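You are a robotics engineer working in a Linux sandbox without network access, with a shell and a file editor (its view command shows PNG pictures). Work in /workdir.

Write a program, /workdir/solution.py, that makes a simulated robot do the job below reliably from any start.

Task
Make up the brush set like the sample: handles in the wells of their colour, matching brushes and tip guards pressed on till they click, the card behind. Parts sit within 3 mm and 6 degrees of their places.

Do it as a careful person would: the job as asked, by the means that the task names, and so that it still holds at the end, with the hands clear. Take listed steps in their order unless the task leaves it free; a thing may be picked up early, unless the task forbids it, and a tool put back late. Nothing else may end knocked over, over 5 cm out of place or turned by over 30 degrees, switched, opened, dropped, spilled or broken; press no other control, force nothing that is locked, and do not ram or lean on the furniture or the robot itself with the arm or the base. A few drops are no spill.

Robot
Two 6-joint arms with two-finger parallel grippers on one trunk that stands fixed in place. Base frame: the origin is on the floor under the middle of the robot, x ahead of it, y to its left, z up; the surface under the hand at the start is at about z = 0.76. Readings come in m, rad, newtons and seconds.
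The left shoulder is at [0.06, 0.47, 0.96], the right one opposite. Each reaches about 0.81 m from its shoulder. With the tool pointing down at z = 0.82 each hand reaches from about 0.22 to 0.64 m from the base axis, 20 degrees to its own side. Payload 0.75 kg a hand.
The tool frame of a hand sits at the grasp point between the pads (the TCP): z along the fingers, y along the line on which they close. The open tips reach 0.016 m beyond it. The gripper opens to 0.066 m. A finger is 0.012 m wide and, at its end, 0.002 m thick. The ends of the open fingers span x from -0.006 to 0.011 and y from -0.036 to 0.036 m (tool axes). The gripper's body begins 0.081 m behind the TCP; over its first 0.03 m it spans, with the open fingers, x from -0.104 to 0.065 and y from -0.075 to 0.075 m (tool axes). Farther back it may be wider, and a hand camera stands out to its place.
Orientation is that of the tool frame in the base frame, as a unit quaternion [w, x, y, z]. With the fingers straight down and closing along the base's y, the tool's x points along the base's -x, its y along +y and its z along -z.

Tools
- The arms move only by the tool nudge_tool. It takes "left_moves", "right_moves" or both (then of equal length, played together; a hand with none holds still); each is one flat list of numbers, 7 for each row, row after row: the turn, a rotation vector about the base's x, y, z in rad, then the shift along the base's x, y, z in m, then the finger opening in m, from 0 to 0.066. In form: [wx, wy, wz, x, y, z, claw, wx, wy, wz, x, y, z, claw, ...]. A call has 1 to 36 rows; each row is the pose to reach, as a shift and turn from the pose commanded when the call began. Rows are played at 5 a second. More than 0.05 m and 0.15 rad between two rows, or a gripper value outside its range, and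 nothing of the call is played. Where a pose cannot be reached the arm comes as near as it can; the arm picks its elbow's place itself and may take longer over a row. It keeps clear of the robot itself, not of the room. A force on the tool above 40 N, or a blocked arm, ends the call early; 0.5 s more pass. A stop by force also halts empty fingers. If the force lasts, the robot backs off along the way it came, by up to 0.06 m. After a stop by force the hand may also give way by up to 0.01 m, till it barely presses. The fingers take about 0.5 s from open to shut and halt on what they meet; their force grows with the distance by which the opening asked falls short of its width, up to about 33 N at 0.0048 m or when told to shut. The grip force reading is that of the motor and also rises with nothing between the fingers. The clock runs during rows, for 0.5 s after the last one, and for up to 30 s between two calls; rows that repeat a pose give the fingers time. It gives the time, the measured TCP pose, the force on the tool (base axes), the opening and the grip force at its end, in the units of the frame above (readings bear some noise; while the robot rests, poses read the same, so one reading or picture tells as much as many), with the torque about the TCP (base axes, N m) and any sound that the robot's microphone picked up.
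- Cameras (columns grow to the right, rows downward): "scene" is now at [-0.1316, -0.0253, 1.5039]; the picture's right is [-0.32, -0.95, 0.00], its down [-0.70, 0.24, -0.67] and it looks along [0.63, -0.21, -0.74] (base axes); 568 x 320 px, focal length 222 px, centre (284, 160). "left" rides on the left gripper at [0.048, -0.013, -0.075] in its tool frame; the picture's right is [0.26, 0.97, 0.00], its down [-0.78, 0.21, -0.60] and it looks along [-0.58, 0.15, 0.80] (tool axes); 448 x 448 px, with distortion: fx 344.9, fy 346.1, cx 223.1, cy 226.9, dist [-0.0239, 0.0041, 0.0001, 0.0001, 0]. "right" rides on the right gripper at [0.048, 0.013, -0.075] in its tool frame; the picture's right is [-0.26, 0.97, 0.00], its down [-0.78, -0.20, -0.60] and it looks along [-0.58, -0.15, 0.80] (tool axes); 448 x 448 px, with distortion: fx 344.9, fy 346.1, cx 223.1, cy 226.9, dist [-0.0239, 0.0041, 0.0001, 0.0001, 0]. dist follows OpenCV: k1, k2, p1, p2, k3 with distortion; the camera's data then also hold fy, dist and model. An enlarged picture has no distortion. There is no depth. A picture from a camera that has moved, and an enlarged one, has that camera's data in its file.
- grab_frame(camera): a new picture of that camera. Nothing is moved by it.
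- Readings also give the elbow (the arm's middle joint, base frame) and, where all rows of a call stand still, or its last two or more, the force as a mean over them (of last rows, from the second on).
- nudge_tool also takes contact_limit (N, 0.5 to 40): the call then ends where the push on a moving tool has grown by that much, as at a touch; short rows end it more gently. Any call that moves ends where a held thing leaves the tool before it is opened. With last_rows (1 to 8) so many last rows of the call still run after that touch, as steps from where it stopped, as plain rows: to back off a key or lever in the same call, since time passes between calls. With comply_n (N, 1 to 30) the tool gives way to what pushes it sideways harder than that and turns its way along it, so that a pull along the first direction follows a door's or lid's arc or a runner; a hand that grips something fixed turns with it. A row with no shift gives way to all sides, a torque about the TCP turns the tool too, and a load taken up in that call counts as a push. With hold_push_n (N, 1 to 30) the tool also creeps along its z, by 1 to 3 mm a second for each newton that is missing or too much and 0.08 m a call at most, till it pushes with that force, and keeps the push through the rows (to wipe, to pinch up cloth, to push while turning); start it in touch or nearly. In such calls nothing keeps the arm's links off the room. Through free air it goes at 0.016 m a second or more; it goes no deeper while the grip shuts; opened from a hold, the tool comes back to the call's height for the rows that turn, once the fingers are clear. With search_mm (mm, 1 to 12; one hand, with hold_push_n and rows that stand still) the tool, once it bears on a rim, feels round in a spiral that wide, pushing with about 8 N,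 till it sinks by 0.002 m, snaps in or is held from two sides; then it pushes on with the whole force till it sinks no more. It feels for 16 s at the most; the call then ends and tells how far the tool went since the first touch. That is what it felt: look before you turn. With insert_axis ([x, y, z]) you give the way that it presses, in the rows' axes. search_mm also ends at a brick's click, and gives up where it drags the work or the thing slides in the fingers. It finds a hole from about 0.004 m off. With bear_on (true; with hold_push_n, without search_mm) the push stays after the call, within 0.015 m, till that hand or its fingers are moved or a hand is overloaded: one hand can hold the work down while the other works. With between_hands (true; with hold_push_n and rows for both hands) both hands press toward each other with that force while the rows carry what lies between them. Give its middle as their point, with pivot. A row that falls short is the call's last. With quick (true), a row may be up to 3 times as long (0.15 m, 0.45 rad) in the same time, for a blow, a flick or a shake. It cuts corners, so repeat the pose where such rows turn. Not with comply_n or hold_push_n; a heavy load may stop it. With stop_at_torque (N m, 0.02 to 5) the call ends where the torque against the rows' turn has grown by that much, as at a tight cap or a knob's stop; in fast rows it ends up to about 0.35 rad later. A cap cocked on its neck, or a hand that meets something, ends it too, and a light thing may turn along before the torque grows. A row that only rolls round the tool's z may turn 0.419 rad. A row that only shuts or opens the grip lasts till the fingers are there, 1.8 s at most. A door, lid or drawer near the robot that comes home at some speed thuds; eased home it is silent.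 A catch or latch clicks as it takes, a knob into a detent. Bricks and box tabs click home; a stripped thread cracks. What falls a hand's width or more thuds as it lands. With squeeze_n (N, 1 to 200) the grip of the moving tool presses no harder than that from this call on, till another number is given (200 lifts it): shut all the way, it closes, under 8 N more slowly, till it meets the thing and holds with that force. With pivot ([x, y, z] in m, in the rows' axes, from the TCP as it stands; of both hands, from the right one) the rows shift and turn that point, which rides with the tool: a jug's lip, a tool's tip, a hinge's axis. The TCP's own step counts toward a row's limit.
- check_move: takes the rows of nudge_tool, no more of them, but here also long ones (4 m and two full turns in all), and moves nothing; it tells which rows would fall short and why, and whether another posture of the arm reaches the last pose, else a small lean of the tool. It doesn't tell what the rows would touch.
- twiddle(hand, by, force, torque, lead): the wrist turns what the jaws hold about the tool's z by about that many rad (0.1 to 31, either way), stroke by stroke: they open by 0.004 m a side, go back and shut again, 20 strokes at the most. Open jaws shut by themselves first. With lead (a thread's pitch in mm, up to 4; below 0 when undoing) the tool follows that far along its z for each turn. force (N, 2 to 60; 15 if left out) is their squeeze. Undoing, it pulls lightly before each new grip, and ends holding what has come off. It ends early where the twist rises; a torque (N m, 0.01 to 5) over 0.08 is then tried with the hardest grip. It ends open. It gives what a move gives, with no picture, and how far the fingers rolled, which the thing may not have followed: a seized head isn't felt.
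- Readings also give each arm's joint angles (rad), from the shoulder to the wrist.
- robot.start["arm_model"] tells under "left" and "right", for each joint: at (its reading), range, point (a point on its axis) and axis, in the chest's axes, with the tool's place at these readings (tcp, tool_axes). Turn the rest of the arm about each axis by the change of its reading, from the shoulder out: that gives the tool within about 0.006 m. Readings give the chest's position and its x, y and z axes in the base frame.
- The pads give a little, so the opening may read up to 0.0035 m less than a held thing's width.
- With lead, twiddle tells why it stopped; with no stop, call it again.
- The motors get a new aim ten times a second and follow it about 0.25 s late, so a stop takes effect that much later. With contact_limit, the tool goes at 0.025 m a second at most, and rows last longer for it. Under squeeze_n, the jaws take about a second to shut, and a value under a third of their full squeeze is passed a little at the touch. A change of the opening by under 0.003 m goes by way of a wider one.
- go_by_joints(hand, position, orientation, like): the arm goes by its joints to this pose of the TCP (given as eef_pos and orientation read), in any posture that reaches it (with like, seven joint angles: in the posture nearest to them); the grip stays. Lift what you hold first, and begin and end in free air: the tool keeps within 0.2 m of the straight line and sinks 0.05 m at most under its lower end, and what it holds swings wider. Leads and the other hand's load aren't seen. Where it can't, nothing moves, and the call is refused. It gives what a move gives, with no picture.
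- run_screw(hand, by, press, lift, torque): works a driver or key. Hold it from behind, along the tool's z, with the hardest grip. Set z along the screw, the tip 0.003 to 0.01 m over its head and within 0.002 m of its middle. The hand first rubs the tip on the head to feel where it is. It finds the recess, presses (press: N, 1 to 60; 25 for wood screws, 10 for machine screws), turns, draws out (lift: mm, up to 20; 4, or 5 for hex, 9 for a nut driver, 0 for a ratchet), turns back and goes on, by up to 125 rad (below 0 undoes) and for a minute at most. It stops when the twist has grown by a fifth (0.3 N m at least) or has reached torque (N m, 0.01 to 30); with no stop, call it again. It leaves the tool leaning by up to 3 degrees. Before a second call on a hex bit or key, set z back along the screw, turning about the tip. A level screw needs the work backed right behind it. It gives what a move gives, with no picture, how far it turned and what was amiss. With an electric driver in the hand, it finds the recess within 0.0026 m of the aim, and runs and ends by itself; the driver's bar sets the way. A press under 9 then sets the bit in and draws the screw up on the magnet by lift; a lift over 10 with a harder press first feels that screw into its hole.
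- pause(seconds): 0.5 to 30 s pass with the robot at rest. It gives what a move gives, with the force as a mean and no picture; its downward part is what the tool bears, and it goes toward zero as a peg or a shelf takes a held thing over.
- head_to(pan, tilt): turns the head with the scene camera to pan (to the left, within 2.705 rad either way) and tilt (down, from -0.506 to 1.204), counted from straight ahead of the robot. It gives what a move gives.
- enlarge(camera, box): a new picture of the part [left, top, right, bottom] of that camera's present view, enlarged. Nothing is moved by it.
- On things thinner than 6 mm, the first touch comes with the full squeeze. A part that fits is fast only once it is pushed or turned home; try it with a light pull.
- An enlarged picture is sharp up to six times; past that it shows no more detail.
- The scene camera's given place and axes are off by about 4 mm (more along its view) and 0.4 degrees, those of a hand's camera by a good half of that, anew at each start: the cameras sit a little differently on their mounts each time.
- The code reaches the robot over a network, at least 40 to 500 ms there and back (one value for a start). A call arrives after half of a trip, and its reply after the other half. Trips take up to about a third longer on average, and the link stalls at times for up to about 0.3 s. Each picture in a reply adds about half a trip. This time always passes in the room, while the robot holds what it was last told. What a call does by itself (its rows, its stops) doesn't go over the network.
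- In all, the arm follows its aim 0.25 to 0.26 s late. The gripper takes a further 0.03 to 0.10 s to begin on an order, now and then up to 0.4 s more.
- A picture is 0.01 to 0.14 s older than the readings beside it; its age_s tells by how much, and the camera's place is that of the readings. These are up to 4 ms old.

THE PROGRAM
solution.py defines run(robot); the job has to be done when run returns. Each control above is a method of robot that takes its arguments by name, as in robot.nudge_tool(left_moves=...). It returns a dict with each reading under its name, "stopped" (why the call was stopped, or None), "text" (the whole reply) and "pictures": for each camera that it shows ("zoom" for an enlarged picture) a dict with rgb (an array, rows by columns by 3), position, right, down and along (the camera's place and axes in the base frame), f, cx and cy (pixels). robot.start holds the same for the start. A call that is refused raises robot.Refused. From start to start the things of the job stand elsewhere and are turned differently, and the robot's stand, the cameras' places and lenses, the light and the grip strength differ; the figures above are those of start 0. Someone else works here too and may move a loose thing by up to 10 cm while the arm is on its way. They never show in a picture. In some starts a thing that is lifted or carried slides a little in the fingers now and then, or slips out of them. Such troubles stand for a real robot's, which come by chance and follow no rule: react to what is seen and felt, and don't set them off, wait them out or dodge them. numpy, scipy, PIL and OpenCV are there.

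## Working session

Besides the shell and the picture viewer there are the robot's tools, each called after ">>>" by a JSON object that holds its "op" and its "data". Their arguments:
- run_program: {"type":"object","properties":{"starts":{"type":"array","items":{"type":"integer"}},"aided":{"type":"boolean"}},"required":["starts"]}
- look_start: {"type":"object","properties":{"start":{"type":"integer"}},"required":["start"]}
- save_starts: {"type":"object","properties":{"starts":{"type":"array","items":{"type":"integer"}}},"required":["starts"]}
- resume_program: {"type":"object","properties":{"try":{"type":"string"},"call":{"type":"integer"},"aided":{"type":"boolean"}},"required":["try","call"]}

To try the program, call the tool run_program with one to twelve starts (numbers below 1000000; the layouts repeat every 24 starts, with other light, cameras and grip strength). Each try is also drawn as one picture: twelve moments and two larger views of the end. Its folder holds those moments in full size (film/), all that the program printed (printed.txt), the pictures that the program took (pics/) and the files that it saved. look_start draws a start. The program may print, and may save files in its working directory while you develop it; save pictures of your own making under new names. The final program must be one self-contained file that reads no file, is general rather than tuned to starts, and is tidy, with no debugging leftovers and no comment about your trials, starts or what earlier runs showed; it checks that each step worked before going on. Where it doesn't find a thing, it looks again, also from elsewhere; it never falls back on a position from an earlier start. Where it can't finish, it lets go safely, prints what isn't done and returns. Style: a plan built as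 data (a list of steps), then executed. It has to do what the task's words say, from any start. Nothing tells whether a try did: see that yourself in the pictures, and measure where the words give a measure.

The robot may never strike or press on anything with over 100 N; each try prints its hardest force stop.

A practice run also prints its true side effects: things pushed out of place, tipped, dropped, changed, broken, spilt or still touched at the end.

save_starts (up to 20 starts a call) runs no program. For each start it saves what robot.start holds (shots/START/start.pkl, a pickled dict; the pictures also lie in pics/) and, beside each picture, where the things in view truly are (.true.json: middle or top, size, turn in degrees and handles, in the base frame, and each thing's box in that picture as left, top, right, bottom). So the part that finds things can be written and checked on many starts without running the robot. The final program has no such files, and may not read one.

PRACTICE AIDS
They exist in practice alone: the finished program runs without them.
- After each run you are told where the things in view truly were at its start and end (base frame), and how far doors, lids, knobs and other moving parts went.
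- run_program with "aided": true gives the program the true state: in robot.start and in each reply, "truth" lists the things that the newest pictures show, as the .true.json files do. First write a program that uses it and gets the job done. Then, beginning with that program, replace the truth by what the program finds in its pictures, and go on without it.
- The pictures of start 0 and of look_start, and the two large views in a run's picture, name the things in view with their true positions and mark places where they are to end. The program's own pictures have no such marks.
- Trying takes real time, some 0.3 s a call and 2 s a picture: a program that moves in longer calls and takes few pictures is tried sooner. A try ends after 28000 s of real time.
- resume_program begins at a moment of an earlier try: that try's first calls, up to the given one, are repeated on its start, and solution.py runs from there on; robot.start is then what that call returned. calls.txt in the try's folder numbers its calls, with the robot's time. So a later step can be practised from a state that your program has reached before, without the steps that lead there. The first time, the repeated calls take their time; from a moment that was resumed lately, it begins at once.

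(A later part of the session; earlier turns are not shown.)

```bash
cd /workdir; cat src/j_job.py
```

```text
# ---------------------------------------------------------------- handles, brushes and guards

# Grips, the best first: the height on the part, how far beyond the TCP the pads take it, the angle
# between fingers and axis, and a cost. The last ones, with the very tips, suit a part that lies.
GRIPS = {
    "handle": ((68, 4, 15, 0), (68, 4, 25, 0.2), (68, 4, 5, 0.2), (68, 4, 35, 1), (68, 4, 45, 2.5),
               (68, 9, 51, 3.5), (66, 9.5, 60, 4), (64, 8.5, 75, 5), (64, 7.5, 90, 6),
               (35, 9, 65, 7), (35, 7.5, 90, 7), (35, 9, 115, 7)),
    "brush": ((28, 7, 60, 0), (28, 7, 52, 0.5), (28, 7, 68, 0.7),
              (26, 10, 62, 1.5), (25, 11.7, 68, 2.5), (25, 11.2, 78, 3.5), (21.5, 11.5, 72, 4),
              (21.5, 12, 88, 4.5), (21.5, 12, 110, 7)),
    "guard": ((11, 10, 30, 0), (11, 10, 20, 0.2), (11, 10, 40, 0.4), (11, 10, 50, 1.5), (11, 10, 65, 3),
              (9, 12.7, 68, 4), (9, 13.2, 55, 4.5), (9, 11.7, 82, 5), (7, 11.7, 98, 7), (6, 12.7, 115, 7)),
}
ROOMS = ((0.016, 0), (0.009, 2.5), (0.0055, 6))      # how much wider than a part the fingers open, and a cost
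ENTRY = {"handle": 0.006, "brush": 0.0055, "guard": 0.004}      # so deep, a part is past the rim
PRESSES = {"handle": (4,), "brush": (5, 9, 13, 17), "guard": (3, 6, 10)}
BEARING_ERROR = 0.35 * MM
CAPTURE = 1.8 * MM          # from so far beside a mouth, the chamfers lead a part in
HEADINGS = np.arange(-180, 180, 10) * DEG
BACK, RISE = 0.055, 0.035
DETOUR = 4.0          # the cost of setting a part down and taking it anew

Carry = namedtuple("Carry", "cost arm part posture room rest", defaults=[None] * 5)


def best_aim(bias, spread, misses):
    """Where a mouth is the likeliest to be met, by an estimate and by the aims that have missed it."""
    places = bias + grid((-0.008,) * 2, (0.00825,) * 2, 0.5 * MM, 0)[..., :2]
    odds = (1 + ((places - bias) @ np.linalg.inv(spread) * (places - bias)).sum(-1) / 3) ** -2.5
    for miss in misses:
        odds *= 1 - 0.9 * np.exp(-(np.linalg.norm(places - miss, axis=-1) / CAPTURE) ** 4)
    return places.reshape(-1, 2)[cv2.GaussianBlur(odds, (0, 0), 1.5).argmax()]


class Fitter(Survey):

    # -- choosing a way

    def stances_for(self, arm, part, pose, held, room=ROOMS[0][0]):
        """Rated postures that have the part, held that way, at a pose, in any turn about its axis.

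        Where a part has given trouble more than once, each try favours other turns.
        """
        tools = [pose @ level(0, 0, 0, heading) @ inverse(held) for heading in HEADINGS]
        floor = min(pose[2, 3] if upright(pose) else part.middle(pose)[2] - part.radius, BOARD) - MM
        solids = self.solids(arm, [part, self.near_seat(part, pose, 0.02) and self.base(part)], floor, PARK)
        near = arm.target if arm.held else np.array([0, 0, 0, 0, 0.5, 0])
        whim = np.clip(part.troubles - 1, 0, 2) * (1 + np.cos(3 * HEADINGS + 2.4 * part.troubles))
        return sorted(((cost + 0.25 * norm((q - near)[3:]) + whim[index], q) for cost, index, q in
                       stances(arm, tools, solids, 2 * part.radius + room, BACK, RISE)), key=cost_of)

    def carry_for(self, part, start, goal, limit):
        """The easiest way to bring a part from one pose to another, if it costs under limit."""
        best = Carry(limit)
        for arm, (height, depth, tilt, cost) in product(self.arms.values(), GRIPS[part.kind]):
            if cost < best.cost and (upright(start) or tilt > 50):
                axes = tool_axes(0, tilt * DEG)
                held = inverse(frame(axes, UP * height * MM - axes @ (PAD_MIDDLE, 0, depth * MM)))
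                for (leaving, _), (room, tight) in product(self.stances_for(arm, part, goal, held)[:1], ROOMS):
                    if cost + leaving + tight < best.cost:
                        for taking, q in self.stances_for(arm, part, start, held, room)[:1]:
                            best = min(best, Carry(cost + leaving + tight + taking, arm, part, q, room), key=cost_of)
        return best

    def rests(self, part, standing):
        """Poses in which a part may stand, or else lie, on the bare spots."""
        if standing:
            poses = [level(*spot) for spot in self.spots if part.kind != "brush"]
        else:
            poses = [lying(part, yaw * DEG) for yaw in (180, 135, 225, 90, 270, 45, 315, 0)]
            poses = [shifted(pose, (spot - part.middle(pose)) * (1, 1, 0)) for spot in self.spots for pose in poses]
        spheres, things = part.spheres(), self.things([part])
        return [pose for pose in poses if gaps(things, carry(pose, spheres[None, :, :3]), spheres[:, 3]) > 5 * MM]

    def detour(self, part, rest, limit):
        """The easiest way to bring a part to a rest, with the cost of fitting it from there."""
        second = self.carry_for(part, rest, self.seat(part), limit - DETOUR)
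        first = self.carry_for(part, part.pose, rest, limit - DETOUR - second.cost)
        return first._replace(cost=first.cost + second.cost + DETOUR, rest=rest) if first.arm else Carry(limit)

    def choose(self, parts):
        """The easiest way to fit one of some parts, at once or by way of a bare spot; or None."""
        best = Carry(45.0)
        for part in parts:
            best = min(best, self.carry_for(part, part.pose, self.seat(part), best.cost), key=cost_of)
        for (standing, good_enough), part in product(((True, DETOUR + 2.5), (False, DETOUR + 16)), parts):
            if best.cost > good_enough and self.carry_for(part, part.pose, part.pose, 2 * best.cost).arm:
                for rest in self.rests(part, standing):
                    if best.cost > good_enough and norm((part.pose - rest)[:2, 3]) > 0.03:
                        best = min(best, self.detour(part, rest, best.cost), key=cost_of)
        self.note("plan", best.arm and best.part.name, best.arm and best.arm.side, best.cost, best.posture, best.room, best.rest is not None and best.rest[:3, 2:].T)
        return best if best.arm else None

    # -- taking and leaving

    def rest_on_floor(self, part):
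        """Uses that a loose, upright part stands either on a board or on the table."""
        floor = min((BOARD, TABLE), key=lambda z: abs(z - part.pose[2, 3]))
        if upright(part.pose) and abs(floor - part.pose[2, 3]) < 8 * MM:
            gain = part.spread[:, 2] / (part.spread[2, 2] + (1.5 * MM) ** 2)
            part.pose = twisted(part.pose, gain * (floor - part.pose[2, 3]))
            part.spread = part.spread - np.outer(gain, part.spread[2])

    def grasp(self, arm, part, q, room):
        tool = arm.forward(q)
        grasp, back = inverse(part.pose) @ tool, -tool[:3, 2]
        self.travel(arm, arm.posture_near(shifted(tool, back * BACK), q), 2 * part.radius + room + MM)
        if self.sight(arm, part, upright_spread(4 * MM, MM, 0.5 * DEG)) < 0.6 and not part.troubles:
            raise Setback(f"the {part.name} does not look as it should")
        self.rest_on_floor(part)
        arm.settle(shifted(part.pose @ grasp, back * 0.014), back, 1.2 * MM, 3)
        self.sight(arm, part, upright_spread(0.5 * MM, 0.5 * MM, 0.2 * DEG))
        self.note_socket(part)
        arm.glide(part.pose @ grasp, 0.2)
        self.state(arm, "at")
        self.shut_on(arm, part)

    def shut_on(self, arm, part):
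        arm.grip(0)
        self.state(arm, "shut")
        self.check_grip(arm, part)
        arm.held, arm.taken_at = (part, inverse(arm.pose) @ part.pose), (part.pose, arm.target)
        part.sunk = 0.0

    def lift(self, arm):
        arm.glide(shifted(arm.forward(arm.target), UP * RISE), 0.3)
        self.state(arm, "up")

    def let_go(self, arm, room=0.014, back=BACK):
        part, held = arm.held
        part.pose, part.spread = arm.pose @ held, upright_spread(1.5 * MM, 2 * MM, DEG)
        arm.rest()
        arm.play([arm.target] * 2)
        arm.grip(2 * part.radius + room)
        arm.held = None
        self.back_off(arm, -arm.forward(arm.target)[:3, 2] * back)

    def back_off(self, arm, by):
        """Moves a hand by a shift, or by as much of it as the arm can reach."""
        for share in (1, 0.6, 0.3):
            way = arm.line(arm.target, shifted(arm.forward(arm.target), by * share))
            if way:
                return arm.follow(way, 0.5)

    def set_down(self, arm, rest, q):
        """Leaves the held part at rest on a board or, if it meets none there, on the table."""
        part = arm.held[0]
        tool = axis_onto(arm.forward(q), arm.held[1], rest)
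        self.travel(arm, reach(arm, shifted(tool, UP * 0.025), q))
        self.sight_held(arm)
        for lower in (0, BOARD - TABLE):
            arm.glide(axis_onto(tool, arm.held[1], shifted(rest, -UP * (lower + 4.5 * MM))), 0.12)
            self.state(arm, "down")
            if (rest - arm.pose @ arm.held[1])[2, 3] < lower + 2.3 * MM:
                break
        self.let_go(arm)
        self.sight(arm, part, 0)

    # -- lining a held part up with its mouth

    def stand_off(self, arm, q, points, seen):
        """A posture near q from which the hand's camera sees some points past what the hand holds."""
        (part, held), tool, eye = arm.held, arm.forward(q), self.eye(arm.side)
        away = unit((tool[:3, 0] - tool[:3, 2]) * [1, 1, 0])
        solids, load, rated = self.solids(arm), self.load(arm), [(1.5, q)]
        for shift in [away * a + tool[:3, 1] * b + UP * c for a in (0, 0.03, 0.06, 0.1)
                      for b in (0, -0.025, 0.025, -0.045, 0.045) for c in (0, 0.04)]:
            further = arm.posture_near(shifted(tool, shift), q)
            if further is not None and clearance(arm, further, solids, arm.width, load) > 8 * MM:
                there = arm.forward(further)
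                eye.pose = there @ arm.mount
                view = self.screened(eye.behind(finger_bodies(there, arm.width) + part.bodies(there @ held)),
                                     points.mean(0), [part, *seen])
                hidden = 1 - view.shows(view.project(points), 10).mean()
                rated.append((hidden + 4 * norm(shift) + 0.3 * norm(further - q), further))
        return min(rated, key=cost_of)[1]

    def sight_mouth(self, arm, pic, doubt):
        """Measures, in a picture from a hand's camera, what the part in that hand goes on."""
        part = arm.held[0]
        if part.kind == "handle":
            self.move_stand(self.fit_stand(pic))
        else:
            self.sight(arm, self.base(part), upright_spread(doubt, doubt / 3, 0.1 * DEG), pic)

    def bring(self, arm, q):
        """Brings the held part over its mouth, with a look at that on the way."""
        part, tool = arm.held[0], arm.forward(q)

        def hover(gap):
            return reach(arm, axis_onto(tool, arm.held[1], shifted(self.mouth(part), UP * gap)), q)

        if part.kind != "guard":
            rim = (circle(0.02, (0, 0, 0), 12) if part.kind == "handle" else
                   np.vstack([circle(0.013, (0, 0, z), 6) for z in (-0.03, 0, 0.01)]))
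            self.travel(arm, self.stand_off(arm, hover(0.02), carry(self.mouth(part), rim), [self.base(part)]))
            pic = self.picture(arm.side)
            self.sight_held(arm, pic)
            self.sight_mouth(arm, pic, 2.5 * MM)
        self.travel(arm, hover(0.012))
        pic = self.picture(arm.side) if part.kind == "brush" else None
        self.sight_held(arm, pic)
        if pic:
            with suppress(Setback):
                self.sight_mouth(arm, pic, 0.4 * MM)

    def watch_post(self, arm, spread, shunned):
        """Where the other hand sees a held part and its base from the side that tells the most.

        Returns the posture and the direction across that view, or None.
        """
        (part, held), watcher = arm.held, self.other(arm)
        pose, well, eye = arm.pose @ held, self.stand @ level(*WELLS[part.colour]), self.eye(watcher.side)
        own = [p for p in self.parts.values() if p.colour == part.colour and p.fitted] + [part]
        marks = [carry(pose, np.vstack([circle(part.radius, (0, 0, z), 8) for z in (0.002, 0.012)])),
                 carry(well, np.vstack([circle(0.01, (0, 0, z), 8) for z in (0, 0.025, 0.05)]))]
        rated = []
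        for cost, q in self.viewpoints(watcher, (pose[:3, 3] + well[:3, 3]) / 2 + UP * 0.01, 0.3,
                                       range(-70, 71, 10), (30, 45, 60)):
            tool = watcher.forward(q)
            eye.pose = tool @ watcher.mount
            view = eye.behind(finger_bodies(tool, FULL_OPEN) + hand_bodies(arm.pose)
                              + [near_finger(arm, eye.pose[:3, 3])])
            shown = [self.screened(view, m.mean(0), own).shows(view.project(m), 10).mean() for m in marks]
            across = unit(np.cross(UP, pose[:3, 3] - eye.pose[:3, 3]))[:2]
            after = np.linalg.inv(np.linalg.inv(spread) + np.outer(across, across) / BEARING_ERROR ** 2)
            if shown[0] > 0.35 and shown[1] > 0.6 and all(abs(across @ way) < np.cos(7 * DEG) for way in shunned):
                rated.append((np.sqrt(np.trace(after)) / MM + 0.1 * cost + 0.03 * norm(q - watcher.target)
                              - 0.3 * sum(shown), q, across))
        return min(rated, key=cost_of)[1:] if rated else None

    def watch(self, arm, bias, spread):
        """Measures with the other hand's camera how far a held part is beside its base's axis.

        Returns the updated bias, which is added to the mouth's place, and its spread; or None.
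        """
        (part, held), side = arm.held, self.other(arm).side
        well, loose = level(*WELLS[part.colour]), upright_spread(3 * MM, 2 * MM, 0.7 * DEG)
        if part.kind == "handle":
            base = self.fit_stand(self.picture(side)) @ well
        else:
            handle = self.parts["handle", part.colour]
            pic = self.picture(side, carry(self.stand @ well, [(0, 0, -0.02), (0, 0, 0.09)]), 4)
            found = self.fit(pic, self.stem(part.colour), handle.pose, loose, handle.sunk)
            if not found:
                raise Setback(f"the {handle.name} is not where it was")
            base = found.pose
        pose = arm.pose @ held
        pic = self.picture(side, part.surround(pose, 0.018), 4)
        eye = pic.pose[:3, 3]
        seen = self.fit(pic, part, pose, loose, 0, [near_finger(arm, eye)])
        if not seen or seen.share < 0.55:
            return None
        across = unit(np.cross(base[:3, 2], base[:3, 3] - eye))
        beside = across @ (seen.pose[:3, 3] - eye)
        surprise = across @ (pose - self.mouth(part))[:3, 3] - across[:2] @ bias - beside
        gain = spread @ across[:2] / (across[:2] @ spread @ across[:2] + BEARING_ERROR ** 2)
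        self.note("watch", across[:2] * 10, "beside", beside / MM, "surprise", surprise / MM, (bias + gain * surprise) / MM)
        return bias + gain * surprise, spread - np.outer(gain, across[:2] @ spread)

    # -- putting it in

    def sunk(self, arm):
        """How far the held part has gone into its mouth."""
        part, held = arm.held
        return (self.mouth(part) - arm.pose @ held)[2, 3]

    def enter(self, arm, over):
        """Lowers the held part by steps; tells whether it goes in rather than bears on the rim."""
        kind = arm.held[0].kind
        for depth in ENTRY[kind] + np.array([0, 3, 6]) * MM:
            arm.glide(over(-depth), 0.1)
            self.state(arm, "enter")
            if self.sunk(arm) > ENTRY[kind]:
                if SEATS[kind][2] - self.sunk(arm) > 3 * MM:
                    arm.glide(over(-SEATS[kind][2]), 0.15)
                    self.state(arm, "down")
                return True
            if self.sunk(arm) < depth - 3.5 * MM and arm.reading("contact_force")[2] > 5:
                break
        return False

    def press_home(self, arm, clicks):
        """Presses the held part down, harder and harder till it clicks."""
        part = arm.held[0]
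        for force in PRESSES[part.kind]:
            if self.link.clicks == clicks:
                arm.press(force, self.seat(part)[:3, 3])
                self.state(arm, f"press {force}")
        arm.press(0, self.seat(part)[:3, 3])

    def narrow_down(self, arm, bias, spread, shunned):
        """Lets the other hand watch from several sides, till the way to the mouth is known well enough."""
        for _ in range(4):
            post = self.watch_post(arm, spread, shunned) if np.trace(spread) > (0.9 * MM) ** 2 else None
            if post is None:
                break
            self.travel(self.other(arm), post[0], FULL_OPEN, 0.025)
            seen = self.watch(arm, bias, spread)
            if seen:
                bias, spread = seen
            else:
                shunned.append(post[1])
        return bias, spread

    def insert(self, arm, q):
        """Puts the held part into its mouth; each miss makes it look again and aim elsewhere."""
        part, tool, misses, shunned = arm.held[0], arm.forward(q), [], []
        bias, spread = np.zeros(2), np.eye(2) * (2.5 * MM if part.kind == "guard" else 0.5 * MM) ** 2

        def over(gap):
            return axis_onto(tool, arm.held[1], shifted(self.mouth(part), np.r_[aim, gap]))

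        self.bring(arm, q)
        clicks = self.link.clicks
        for attempt in range(8):
            bias, spread = self.narrow_down(arm, bias, spread, shunned)
            aim = best_aim(bias, spread, misses)
            arm.settle(over(0.004), UP, 0.8 * MM, 7)
            self.state(arm, "over")
            misses.append((arm.pose @ arm.held[1] - self.mouth(part))[:2, 3])
            try:
                if self.enter(arm, over):
                    self.press_home(arm, clicks)
            except Stopped:
                self.check_grip(arm, part)
            if self.sunk(arm) > WELL_DEPTH - 5 * MM if part.kind == "handle" else self.link.clicks > clicks:
                return self.leave_fitted(arm)
            arm.glide(over(0.014), 0.3)
            self.sight_held(arm)
            spread = spread + np.eye(2) * (0.4 * MM * min(attempt + 1, 3)) ** 2
        raise Setback(f"the {part.name} does not go in")

    def leave_fitted(self, arm):
        """Lets a part go in its place and looks whether it stays there."""
        part = arm.held[0]
        part.fitted, part.sunk = True, HIDDEN_WHEN_FITTED[part.kind]
        self.let_go(arm)
        self.sight(arm, part, 0)
        self.note("fitted", part.name, twist_to(self.seat(part), part.pose) / UNITS)
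        if not self.near_seat(part, part.pose, 0.008):
            raise Setback(f"the {part.name} did not stay in its place")

    def set_aside(self, arm, planned=None):
        """Leaves the held part in a planned rest or else in the first one that the hand can get at."""
        part, held = arm.held
        for rest in [planned] * (planned is not None) + self.rests(part, True) + self.rests(part, False):
            for _, q in self.stances_for(arm, part, rest, held)[:1]:
                return self.set_down(arm, rest, q)
        raise Setback(f"the {arm.side} hand cannot bring the {part.name} anywhere")

    def deliver(self, arm, rest):
        """Brings the held part into its place or, if that is planned or has to be, to a bare spot."""
        part, held = arm.held
        direct = self.stances_for(arm, part, self.seat(part), held)
        if rest is None and direct and direct[0][0] < 30:
            self.insert(arm, direct[0][1])
        else:
            self.set_aside(arm, rest)

    def fit_next(self, kind):
        """Does the next thing toward having all parts of a kind in their places."""
        arm, rest = self.holder(), None
        if arm is None:
            loose = self.loose([kind])
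            known = [part for part in loose if part.pose is not None]
            plan = self.choose([part for part in known if not part.doubtful])
            if plan is None:
                if any(part.doubtful for part in known):
                    return self.inspect(next(part for part in known if part.doubtful))
                if len(known) < len(loose):
                    return self.search([part for part in loose if part.pose is None])
                known[0].troubles += 1
                raise Setback(f"no hand can get at the {known[0].name}")
            arm, rest, self.at_work = plan.arm, plan.rest, plan.part
            self.park(self.other(arm))
            self.grasp(arm, plan.part, plan.posture, plan.room)
            if kind != "handle" and self.near_seat(plan.part, plan.part.pose, 0.005):
                self.press_home(arm, self.link.clicks)
                return self.leave_fitted(arm)
            self.lift(arm)
        self.at_work = arm.held[0]
        self.sight_held(arm)
        self.deliver(arm, rest)
```

```bash
cd /workdir; cat src/i_survey.py src/l_plan.py
```

```text
# ---------------------------------------------------------------- knowing where things are

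HEAD = {"pan": -0.2, "tilt": 0.95}
TILES = [np.array([(x, y, z) for x, z in ((0.24, TABLE), (0.56, TABLE + 0.13)) for y in (left, left - 0.38)])
         for left in (0.36, 0.04, -0.3)]
SHARED_AREA = np.array([0.32, -0.1]), np.array([0.46, 0.12])       # where both hands reach

# What a part goes on, the height of that one's mouth, and how deep it goes.
SEATS = {"handle": (None, 0.0, WELL_DEPTH), "brush": ("handle", 0.08, 0.014),
         "guard": ("brush", 0.134, 0.008), "card": (None, 0.0, SLOT_DEPTH)}
HIDDEN_WHEN_FITTED = {"handle": WELL_DEPTH + 2 * MM, "brush": 0.014, "guard": 0.0, "card": SLOT_DEPTH + LEDGE}


class Survey(Cell):

    def __init__(self, robot):
        super().__init__(robot)
        self.spots = []

    def base(self, part):
        return self.parts.get((SEATS[part.kind][0], part.colour))

    def mouth(self, part):
        """Where the lower end of a part enters what it goes on."""
        if part.kind == "card":
            return self.stand @ level(0, SLOT_Y, -LEDGE)
        if part.kind == "handle":
            return self.stand @ level(*WELLS[part.colour])
        return self.base(part).pose @ level(0, 0, SEATS[part.kind][1])

    def seat(self, part):
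        return self.mouth(part) @ level(0, 0, -SEATS[part.kind][2])

    def near_seat(self, part, pose, within):
        return (pose is not None and self.calibrated and (self.base(part) is None or self.base(part).fitted)
                and norm(pose[:3, 3] - self.seat(part)[:3, 3]) < within)

    def loose(self, kinds=tuple(OUTLINES)):
        held = [arm.held[0] for arm in self.arms.values() if arm.held]
        return [p for p in self.parts.values() if p.kind in kinds and not p.fitted and p not in held]

    def survey(self):
        """Parks the hands, looks over the bench and brings all places up to date."""
        if self.scene_pose is None:
            for arm in self.arms.values():
                arm.jump(PARK)
            self.link.call("head_to", **HEAD)
            self.picture("scene")
        for arm in self.arms.values():
            self.park(arm)
        tiles = [self.picture("scene", corners, 6) for corners in TILES]
        if not self.near_seat(self.card, self.card.pose, 0.01):      # in its slot, the card hides the wells
            self.locate_stand(tiles)
        self.check_fitted()
        if self.card in self.loose(["card"]):
            self.locate_card(tiles)
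        missing = [part for part in self.loose() if not self.left_on_seat(part)]
        for part in missing:
            part.pose = None
        self.locate_parts(tiles, missing)
        self.note_fixtures()
        self.find_spots(tiles[0])
        for pic in tiles:  # dev
            self.drawn(self.screened(pic, pic.pose[:3, 3] + 10), None, None, "tile")

    def locate_stand(self, tiles):
        filled = [colour for colour in COLOURS if self.parts["handle", colour].fitted]
        score, pose = max((find_stand(pic, filled) for pic in tiles), key=lambda found: found[0])
        self.note("stand score", score)
        if score < 1.0:
            raise Setback("the stand is not to be seen")
        if self.calibrated and norm(twist_to(self.stand, pose) / UNITS) < 6:
            pose = self.stand
        pic = self.picture("scene", carry(pose, [*circle(0.11, (0, 0, 0), 8), UP * 0.06]), 6)
        seen = self.fit_set(pic, pose)
        seen = level(*pic.at_height(pic.project(seen[:3, 3]), STAND_TOP), yaw_of(seen))
        if not self.calibrated or norm(twist_to(self.stand, seen) / UNITS) > 2.5:
            self.move_stand(seen)

    def check_fitted(self):
        """Looks whether the handles, brushes and guards that have been fitted are still in their places."""
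        fitted = [part for part in self.parts.values() if part.fitted and part is not self.card]
        if fitted:
            pic = self.picture("scene", carry(self.stand, [*circle(0.11, (0, 0, 0), 8), UP * 0.22]), 6)
            for part in fitted:
                part.pose, part.spread = self.seat(part), upright_spread(MM, MM, 0.5 * DEG)
            for part in fitted:
                self.note("shows", part.name, self.shows_on_seat(pic, part))
                if self.base(part) and not self.base(part).fitted or self.shows_on_seat(pic, part) < 0.35:
                    print(f"the {part.name} is not in its place")
                    part.fitted = False

    def shows_on_seat(self, pic, part):
        """How well a part shows in its place, from 0 to 1; a half where other things hide that."""
        seat = self.seat(part)
        low, high = {"handle": (0.045, 0.075), "brush": (0.018, 0.03), "guard": (0.005, 0.012)}[part.kind]
        marks = carry(seat, np.linspace(UP * low, UP * high, 8))
        own = [other for other in self.parts.values() if other.colour == part.colour]
        if self.screened(pic, marks.mean(0), own).shows(pic.project(marks)).mean() < 0.8:
            return 0.5
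        share = colour_share(pic, part.colour, grid((-0.004,) * 2, (0.005,) * 2, MM, 0)[:, :, None] + marks).max()
        return min(share, 0.2 + bristly(pic, part, seat)) if part.kind == "brush" else share

    def left_on_seat(self, part):
        """Whether a part that was last seen over its place is now found sitting there."""
        if not self.near_seat(part, part.pose, 0.06):
            return False
        if self.shows_on_seat(self.picture("scene", part.surround(self.seat(part), 0.12), 6), part) < 0.7:
            return False
        part.pose, part.spread = self.seat(part), upright_spread(MM, 2 * MM, DEG)
        part.sunk, part.fitted, part.doubtful = HIDDEN_WHEN_FITTED[part.kind], part.kind == "handle", False
        return True

    def locate_card(self, pics):
        found = [pose for pic in pics for pose in find_cards(pic, self.card)]
        if not self.near_seat(self.card, self.card.pose, 0.01):
            self.card.pose, self.card.sunk = min(found, key=lambda pose: pose[0, 3], default=None), SOCKET["card"][0]

    def without_known(self, pic, sought):
        """The picture with all that is known to be there, and has a colour, marked as covered."""
        bodies = [carry(self.stand, circle(RING_OUTER + 4 * MM, well, 12)) for well in WELLS.values()]
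        for part in self.parts.values():
            if part not in sought and part.pose is not None:
                pose = self.pose_of(part)
                bodies.append(carry(pose, part.corners(0.06)) if part is self.card else part.surround(pose, 3 * MM))
        return pic.behind(bodies)

    def locate_parts(self, pics, sought, around=None):
        """Looks for parts in pictures, the bigger ones first; all over the bench or around a point."""
        pics = [self.without_known(pic, sought) for pic in pics]
        for colour in {part.colour for part in sought}:
            seen = [patch for pic in pics for patch in patches(pic, colour, 40, 2600)]
            for part in (part for part in sought if part.colour == colour):
                ways = [(*explain(patch, part), patch.pic) for patch in seen]
                ways = [way for way in ways if way[0] > 0.45
                        and all(norm(part.middle(way[1]) - place) > 0.012 for place in part.not_at)
                        and (around is None or norm(part.middle(way[1]) - around) < 0.04)]
                if ways:
                    _, part.pose, part.sunk, pic = max(ways, key=lambda way: way[0])
                    part.spread = seen_spread(pic, part, part.pose)
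                    part.doubtful = not upright(part.pose) or part.troubles > 0
                    seen = [patch for patch in seen
                            if norm(patch.pic.project(part.middle(part.pose)) - patch.middle)
                            > 0.012 * patch.pic.scale(part.pose[:3, 3])]
                    self.note("found", part.name, part.pose[:3, 3], upright(part.pose), part.sunk, max(way[0] for way in ways))

    def note_socket(self, part):
        """Notes whether there is a socket where a part stands."""
        if part.kind in SOCKET and upright(part.pose) and part.pose[2, 3] < STAND_TOP:
            self.sockets = [socket for socket in self.sockets if norm((socket[0] - part.pose)[:2, 3]) > 0.02]
            if part.sunk:
                self.sockets.append((level(*part.pose[:2, 3], BOARD), (0, 0, part.sunk), SOCKET[part.kind][1]))

    def note_fixtures(self):
        """Notes the sockets that parts stand in, and how far back the work reaches."""
        standing = [part for part in self.loose() if part.pose is not None]
        for part in standing:
            self.note_socket(part)
        depths = [part.pose[0, 3] + (0.125 if part is self.card else 0.09)
                  for part in standing + [self.card] if part.pose is not None]
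        self.clutter = max(depths + [self.stand[0, 3] + 0.13, self.clutter or 0])

    def find_spots(self, pic):
        """Some bare places, apart from each other, where one hand can leave a part for the other."""
        places, room = bare_spots(pic, *SHARED_AREA)
        gap = gaps(self.things(), places[:, None] + UP * 0.01, 0)
        far = np.max([np.linalg.norm((places - arm.shoulder)[:, :2], axis=1) for arm in self.arms.values()], 0)
        cost = far + 2 * np.maximum(0.05 - gap, 0) + 3 * np.maximum(0.028 - room, 0)
        self.spots = []
        for place in places[[i for i in np.argsort(cost) if gap[i] > 0.018]]:
            if len(self.spots) < 5 and all(norm(place - spot) > 0.035 for spot in self.spots):
                self.spots.append(place)
        self.note("spots", *self.spots)

    def clear_views(self, arm, part, distance):
        """Rated postures from which a hand's camera sees a part, each with the way that it looks."""
        middle, eye, out = part.middle(part.pose), self.eye(arm.side), []
        marks = part.surround(part.pose, 2 * MM)
        for cost, q in self.viewpoints(arm, middle, distance, range(-80, 81, 20), (0, 15, 30)):
            tool = arm.forward(q)
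            eye.pose = tool @ arm.mount
            view = self.screened(eye.behind(finger_bodies(tool, FULL_OPEN)), middle, [part])
            shown = view.shows(view.project(marks), 10).mean()
            out.append((0.2 * cost - 4 * shown, unit(middle - eye.pose[:3, 3]), q))
        return out

    def inspect(self, part):
        """Looks at a part from close by and from two sides, to tell how it rests."""
        options = [(arm, self.clear_views(arm, part, 0.19)) for arm in self.arms.values()]
        arm, views = min(options, key=lambda option: min((view[0] for view in option[1]), default=99))
        if not views:
            raise Setback(f"no hand can look at the {part.name}")
        self.park(self.other(arm))
        _, first, q = min(views, key=lambda view: view[0] + 2 * view[1][2] + abs(view[1] @ part.pose[:3, 2]))
        self.travel(arm, q, FULL_OPEN)
        middle = part.middle(part.pose)
        pic = self.picture(arm.side, middle + circle(0.1 if part.kind == "brush" else 0.06, (0, 0, 0), 8), 2)
        part.pose = None
        self.locate_parts([pic], [part], middle)
        if part.pose is None:
            part.not_at.append(middle)
            raise Setback(f"the {part.name} is not where it seemed to be")
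        self.tell_ends(pic, part)
        self.travel(arm, min(views, key=lambda view: view[0] + 6 * max(view[1] @ first, 0.75))[2])
        self.sight(arm, part, upright_spread(MM, MM, DEG))
        part.doubtful = False

    def tell_ends(self, pic, part):
        """Fits a part to a picture; if it lies, either way round."""
        poses = [part.pose]
        if not upright(part.pose) and part.kind != "brush":
            poses.append(part.pose @ level(0, 0, part.drums[0][1]) @ frame(about(1, np.pi)))
        fits = [self.fit(pic, part, pose, seen_spread(pic, part, pose), part.sunk) for pose in poses]
        if not any(fits):
            raise Setback(f"cannot tell how the {part.name} rests")
        part.pose, part.spread, _ = max(filter(None, fits), key=lambda seen: groove(pic, seen.pose)
                                        if part.kind == "handle" else seen.share)

    def search(self, parts):
        """Looks for parts that the head's camera does not see with the hands' cameras."""
        for side, y in (("right", self.stand[1, 3]), ("left", self.stand[1, 3] + 0.1), ("right", -0.42),
                        ("left", 0.2), ("right", -0.58)):
            arm = self.arms[side]
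            for x in (0.46, 0.34):
                for _, q in self.viewpoints(arm, np.array([x, y, BOARD]), 0.36, (0, -20, 20), (0, 10, 20, 30))[:1]:
                    self.park(self.other(arm))
                    self.travel(arm, q, FULL_OPEN, 0.03)
                    if self.card in parts:
                        self.locate_card([self.picture(side)])
                    else:
                        self.locate_parts([self.picture(side)], parts)
                    if any(part.pose is not None for part in parts):
                        return
        raise Setback(f"the {parts[0].name} is not to be found")


# ---------------------------------------------------------------- the plan

class Job(CardFitter):

    def all_fitted(self, kind):
        return all(part.fitted for part in self.parts.values() if part.kind == kind)

    def recover(self):
        """After a setback: takes stock of what the hands hold and gets them out of harm's way."""
        part, self.at_work = self.at_work, None
        if part:
            part.troubles += 1
        for arm in self.arms.values():
            arm.lose_aim()
            if arm.held and not arm.grips:
                arm.held[0].pose, arm.held = self.pose_of(arm.held[0]), None
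            if not arm.held and arm.opening == 0:
                arm.grip(arm.width + 0.016)
            if norm(arm.target - PARK) > 0.2:
                self.back_off(arm, (UP if arm.held else -arm.pose[:3, 2]) * RISE)
            if arm.held and arm.held[0].troubles % 3 == 0:
                self.put_away(arm)

    def put_away(self, arm):
        """Leaves what a hand holds on a bare spot or, if it cannot stand there, where it was taken."""
        if arm.held[0].kind in ("handle", "guard"):
            with suppress(Setback):
                self.set_aside(arm)
        if arm.held:
            self.put_back(arm)

    def put_back(self, arm):
        """Feels the held part back into the place that it was taken from."""
        home, q = arm.taken_at
        tool = home @ inverse(arm.held[1])
        self.travel(arm, reach(arm, shifted(tool, UP * RISE), q))
        for aside in (0, 1.5, -1.5, 3, -3, 4.5, -4.5):
            aim = shifted(tool, tool[:3, 1] * aside * MM)
            arm.settle(shifted(aim, UP * 0.018))
            arm.glide(shifted(aim, UP * 0.007), 0.1)
            self.state(arm, "back")
            if (arm.pose - tool)[2, 3] < 0.011:
                break
        with suppress(Stopped):
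            arm.glide(aim, 0.15, contact_limit=12)
        self.let_go(arm)

    def leave_off(self):
        """Ends with empty hands that are clear of the work."""
        for arm in self.arms.values():
            for _ in range(3):
                try:
                    if arm.held:
                        self.put_away(arm)
                    self.park(arm)
                except Exception as trouble:
                    print(trouble)
                    arm.lose_aim()


Step = namedtuple("Step", "task act is_done arguments")

PLAN = [
    Step("learn where the hands truly are", Job.calibrate_arms, lambda job: job.calibrated, ()),
    Step("put the handles into the wells of their colour", Job.fit_next, Job.all_fitted, ("handle",)),
    Step("press the brushes into the handles", Job.fit_next, Job.all_fitted, ("brush",)),
    Step("press the tip guards onto the brushes", Job.fit_next, Job.all_fitted, ("guard",)),
    Step("stand the card in the slot behind them", Job.fit_card, lambda job: job.card.fitted, ()),
]
MOST_ACTS, MOST_SETBACKS = 80, 16


def steps_left(job):
    return [step for step in PLAN if not step.is_done(job, *step.arguments)]


def run(robot):
    """Works through the plan. After each step and each setback it looks anew at what is left to do."""
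    job, step, setbacks, shaken = Job(robot), None, 0, False
    for _ in range(MOST_ACTS):
        try:
            if shaken:
                shaken = False
                job.recover()
            if step not in steps_left(job):
                job.survey()
                if not steps_left(job):
                    break
                step = steps_left(job)[0]
            step.act(job, *step.arguments)
        except Exception as trouble:
            print(trouble)
            step, setbacks, shaken = None, setbacks + 1, True
            if setbacks >= MOST_SETBACKS:
                break
    job.leave_off()
    for step in steps_left(job):
        print("not done:", step.task)
```

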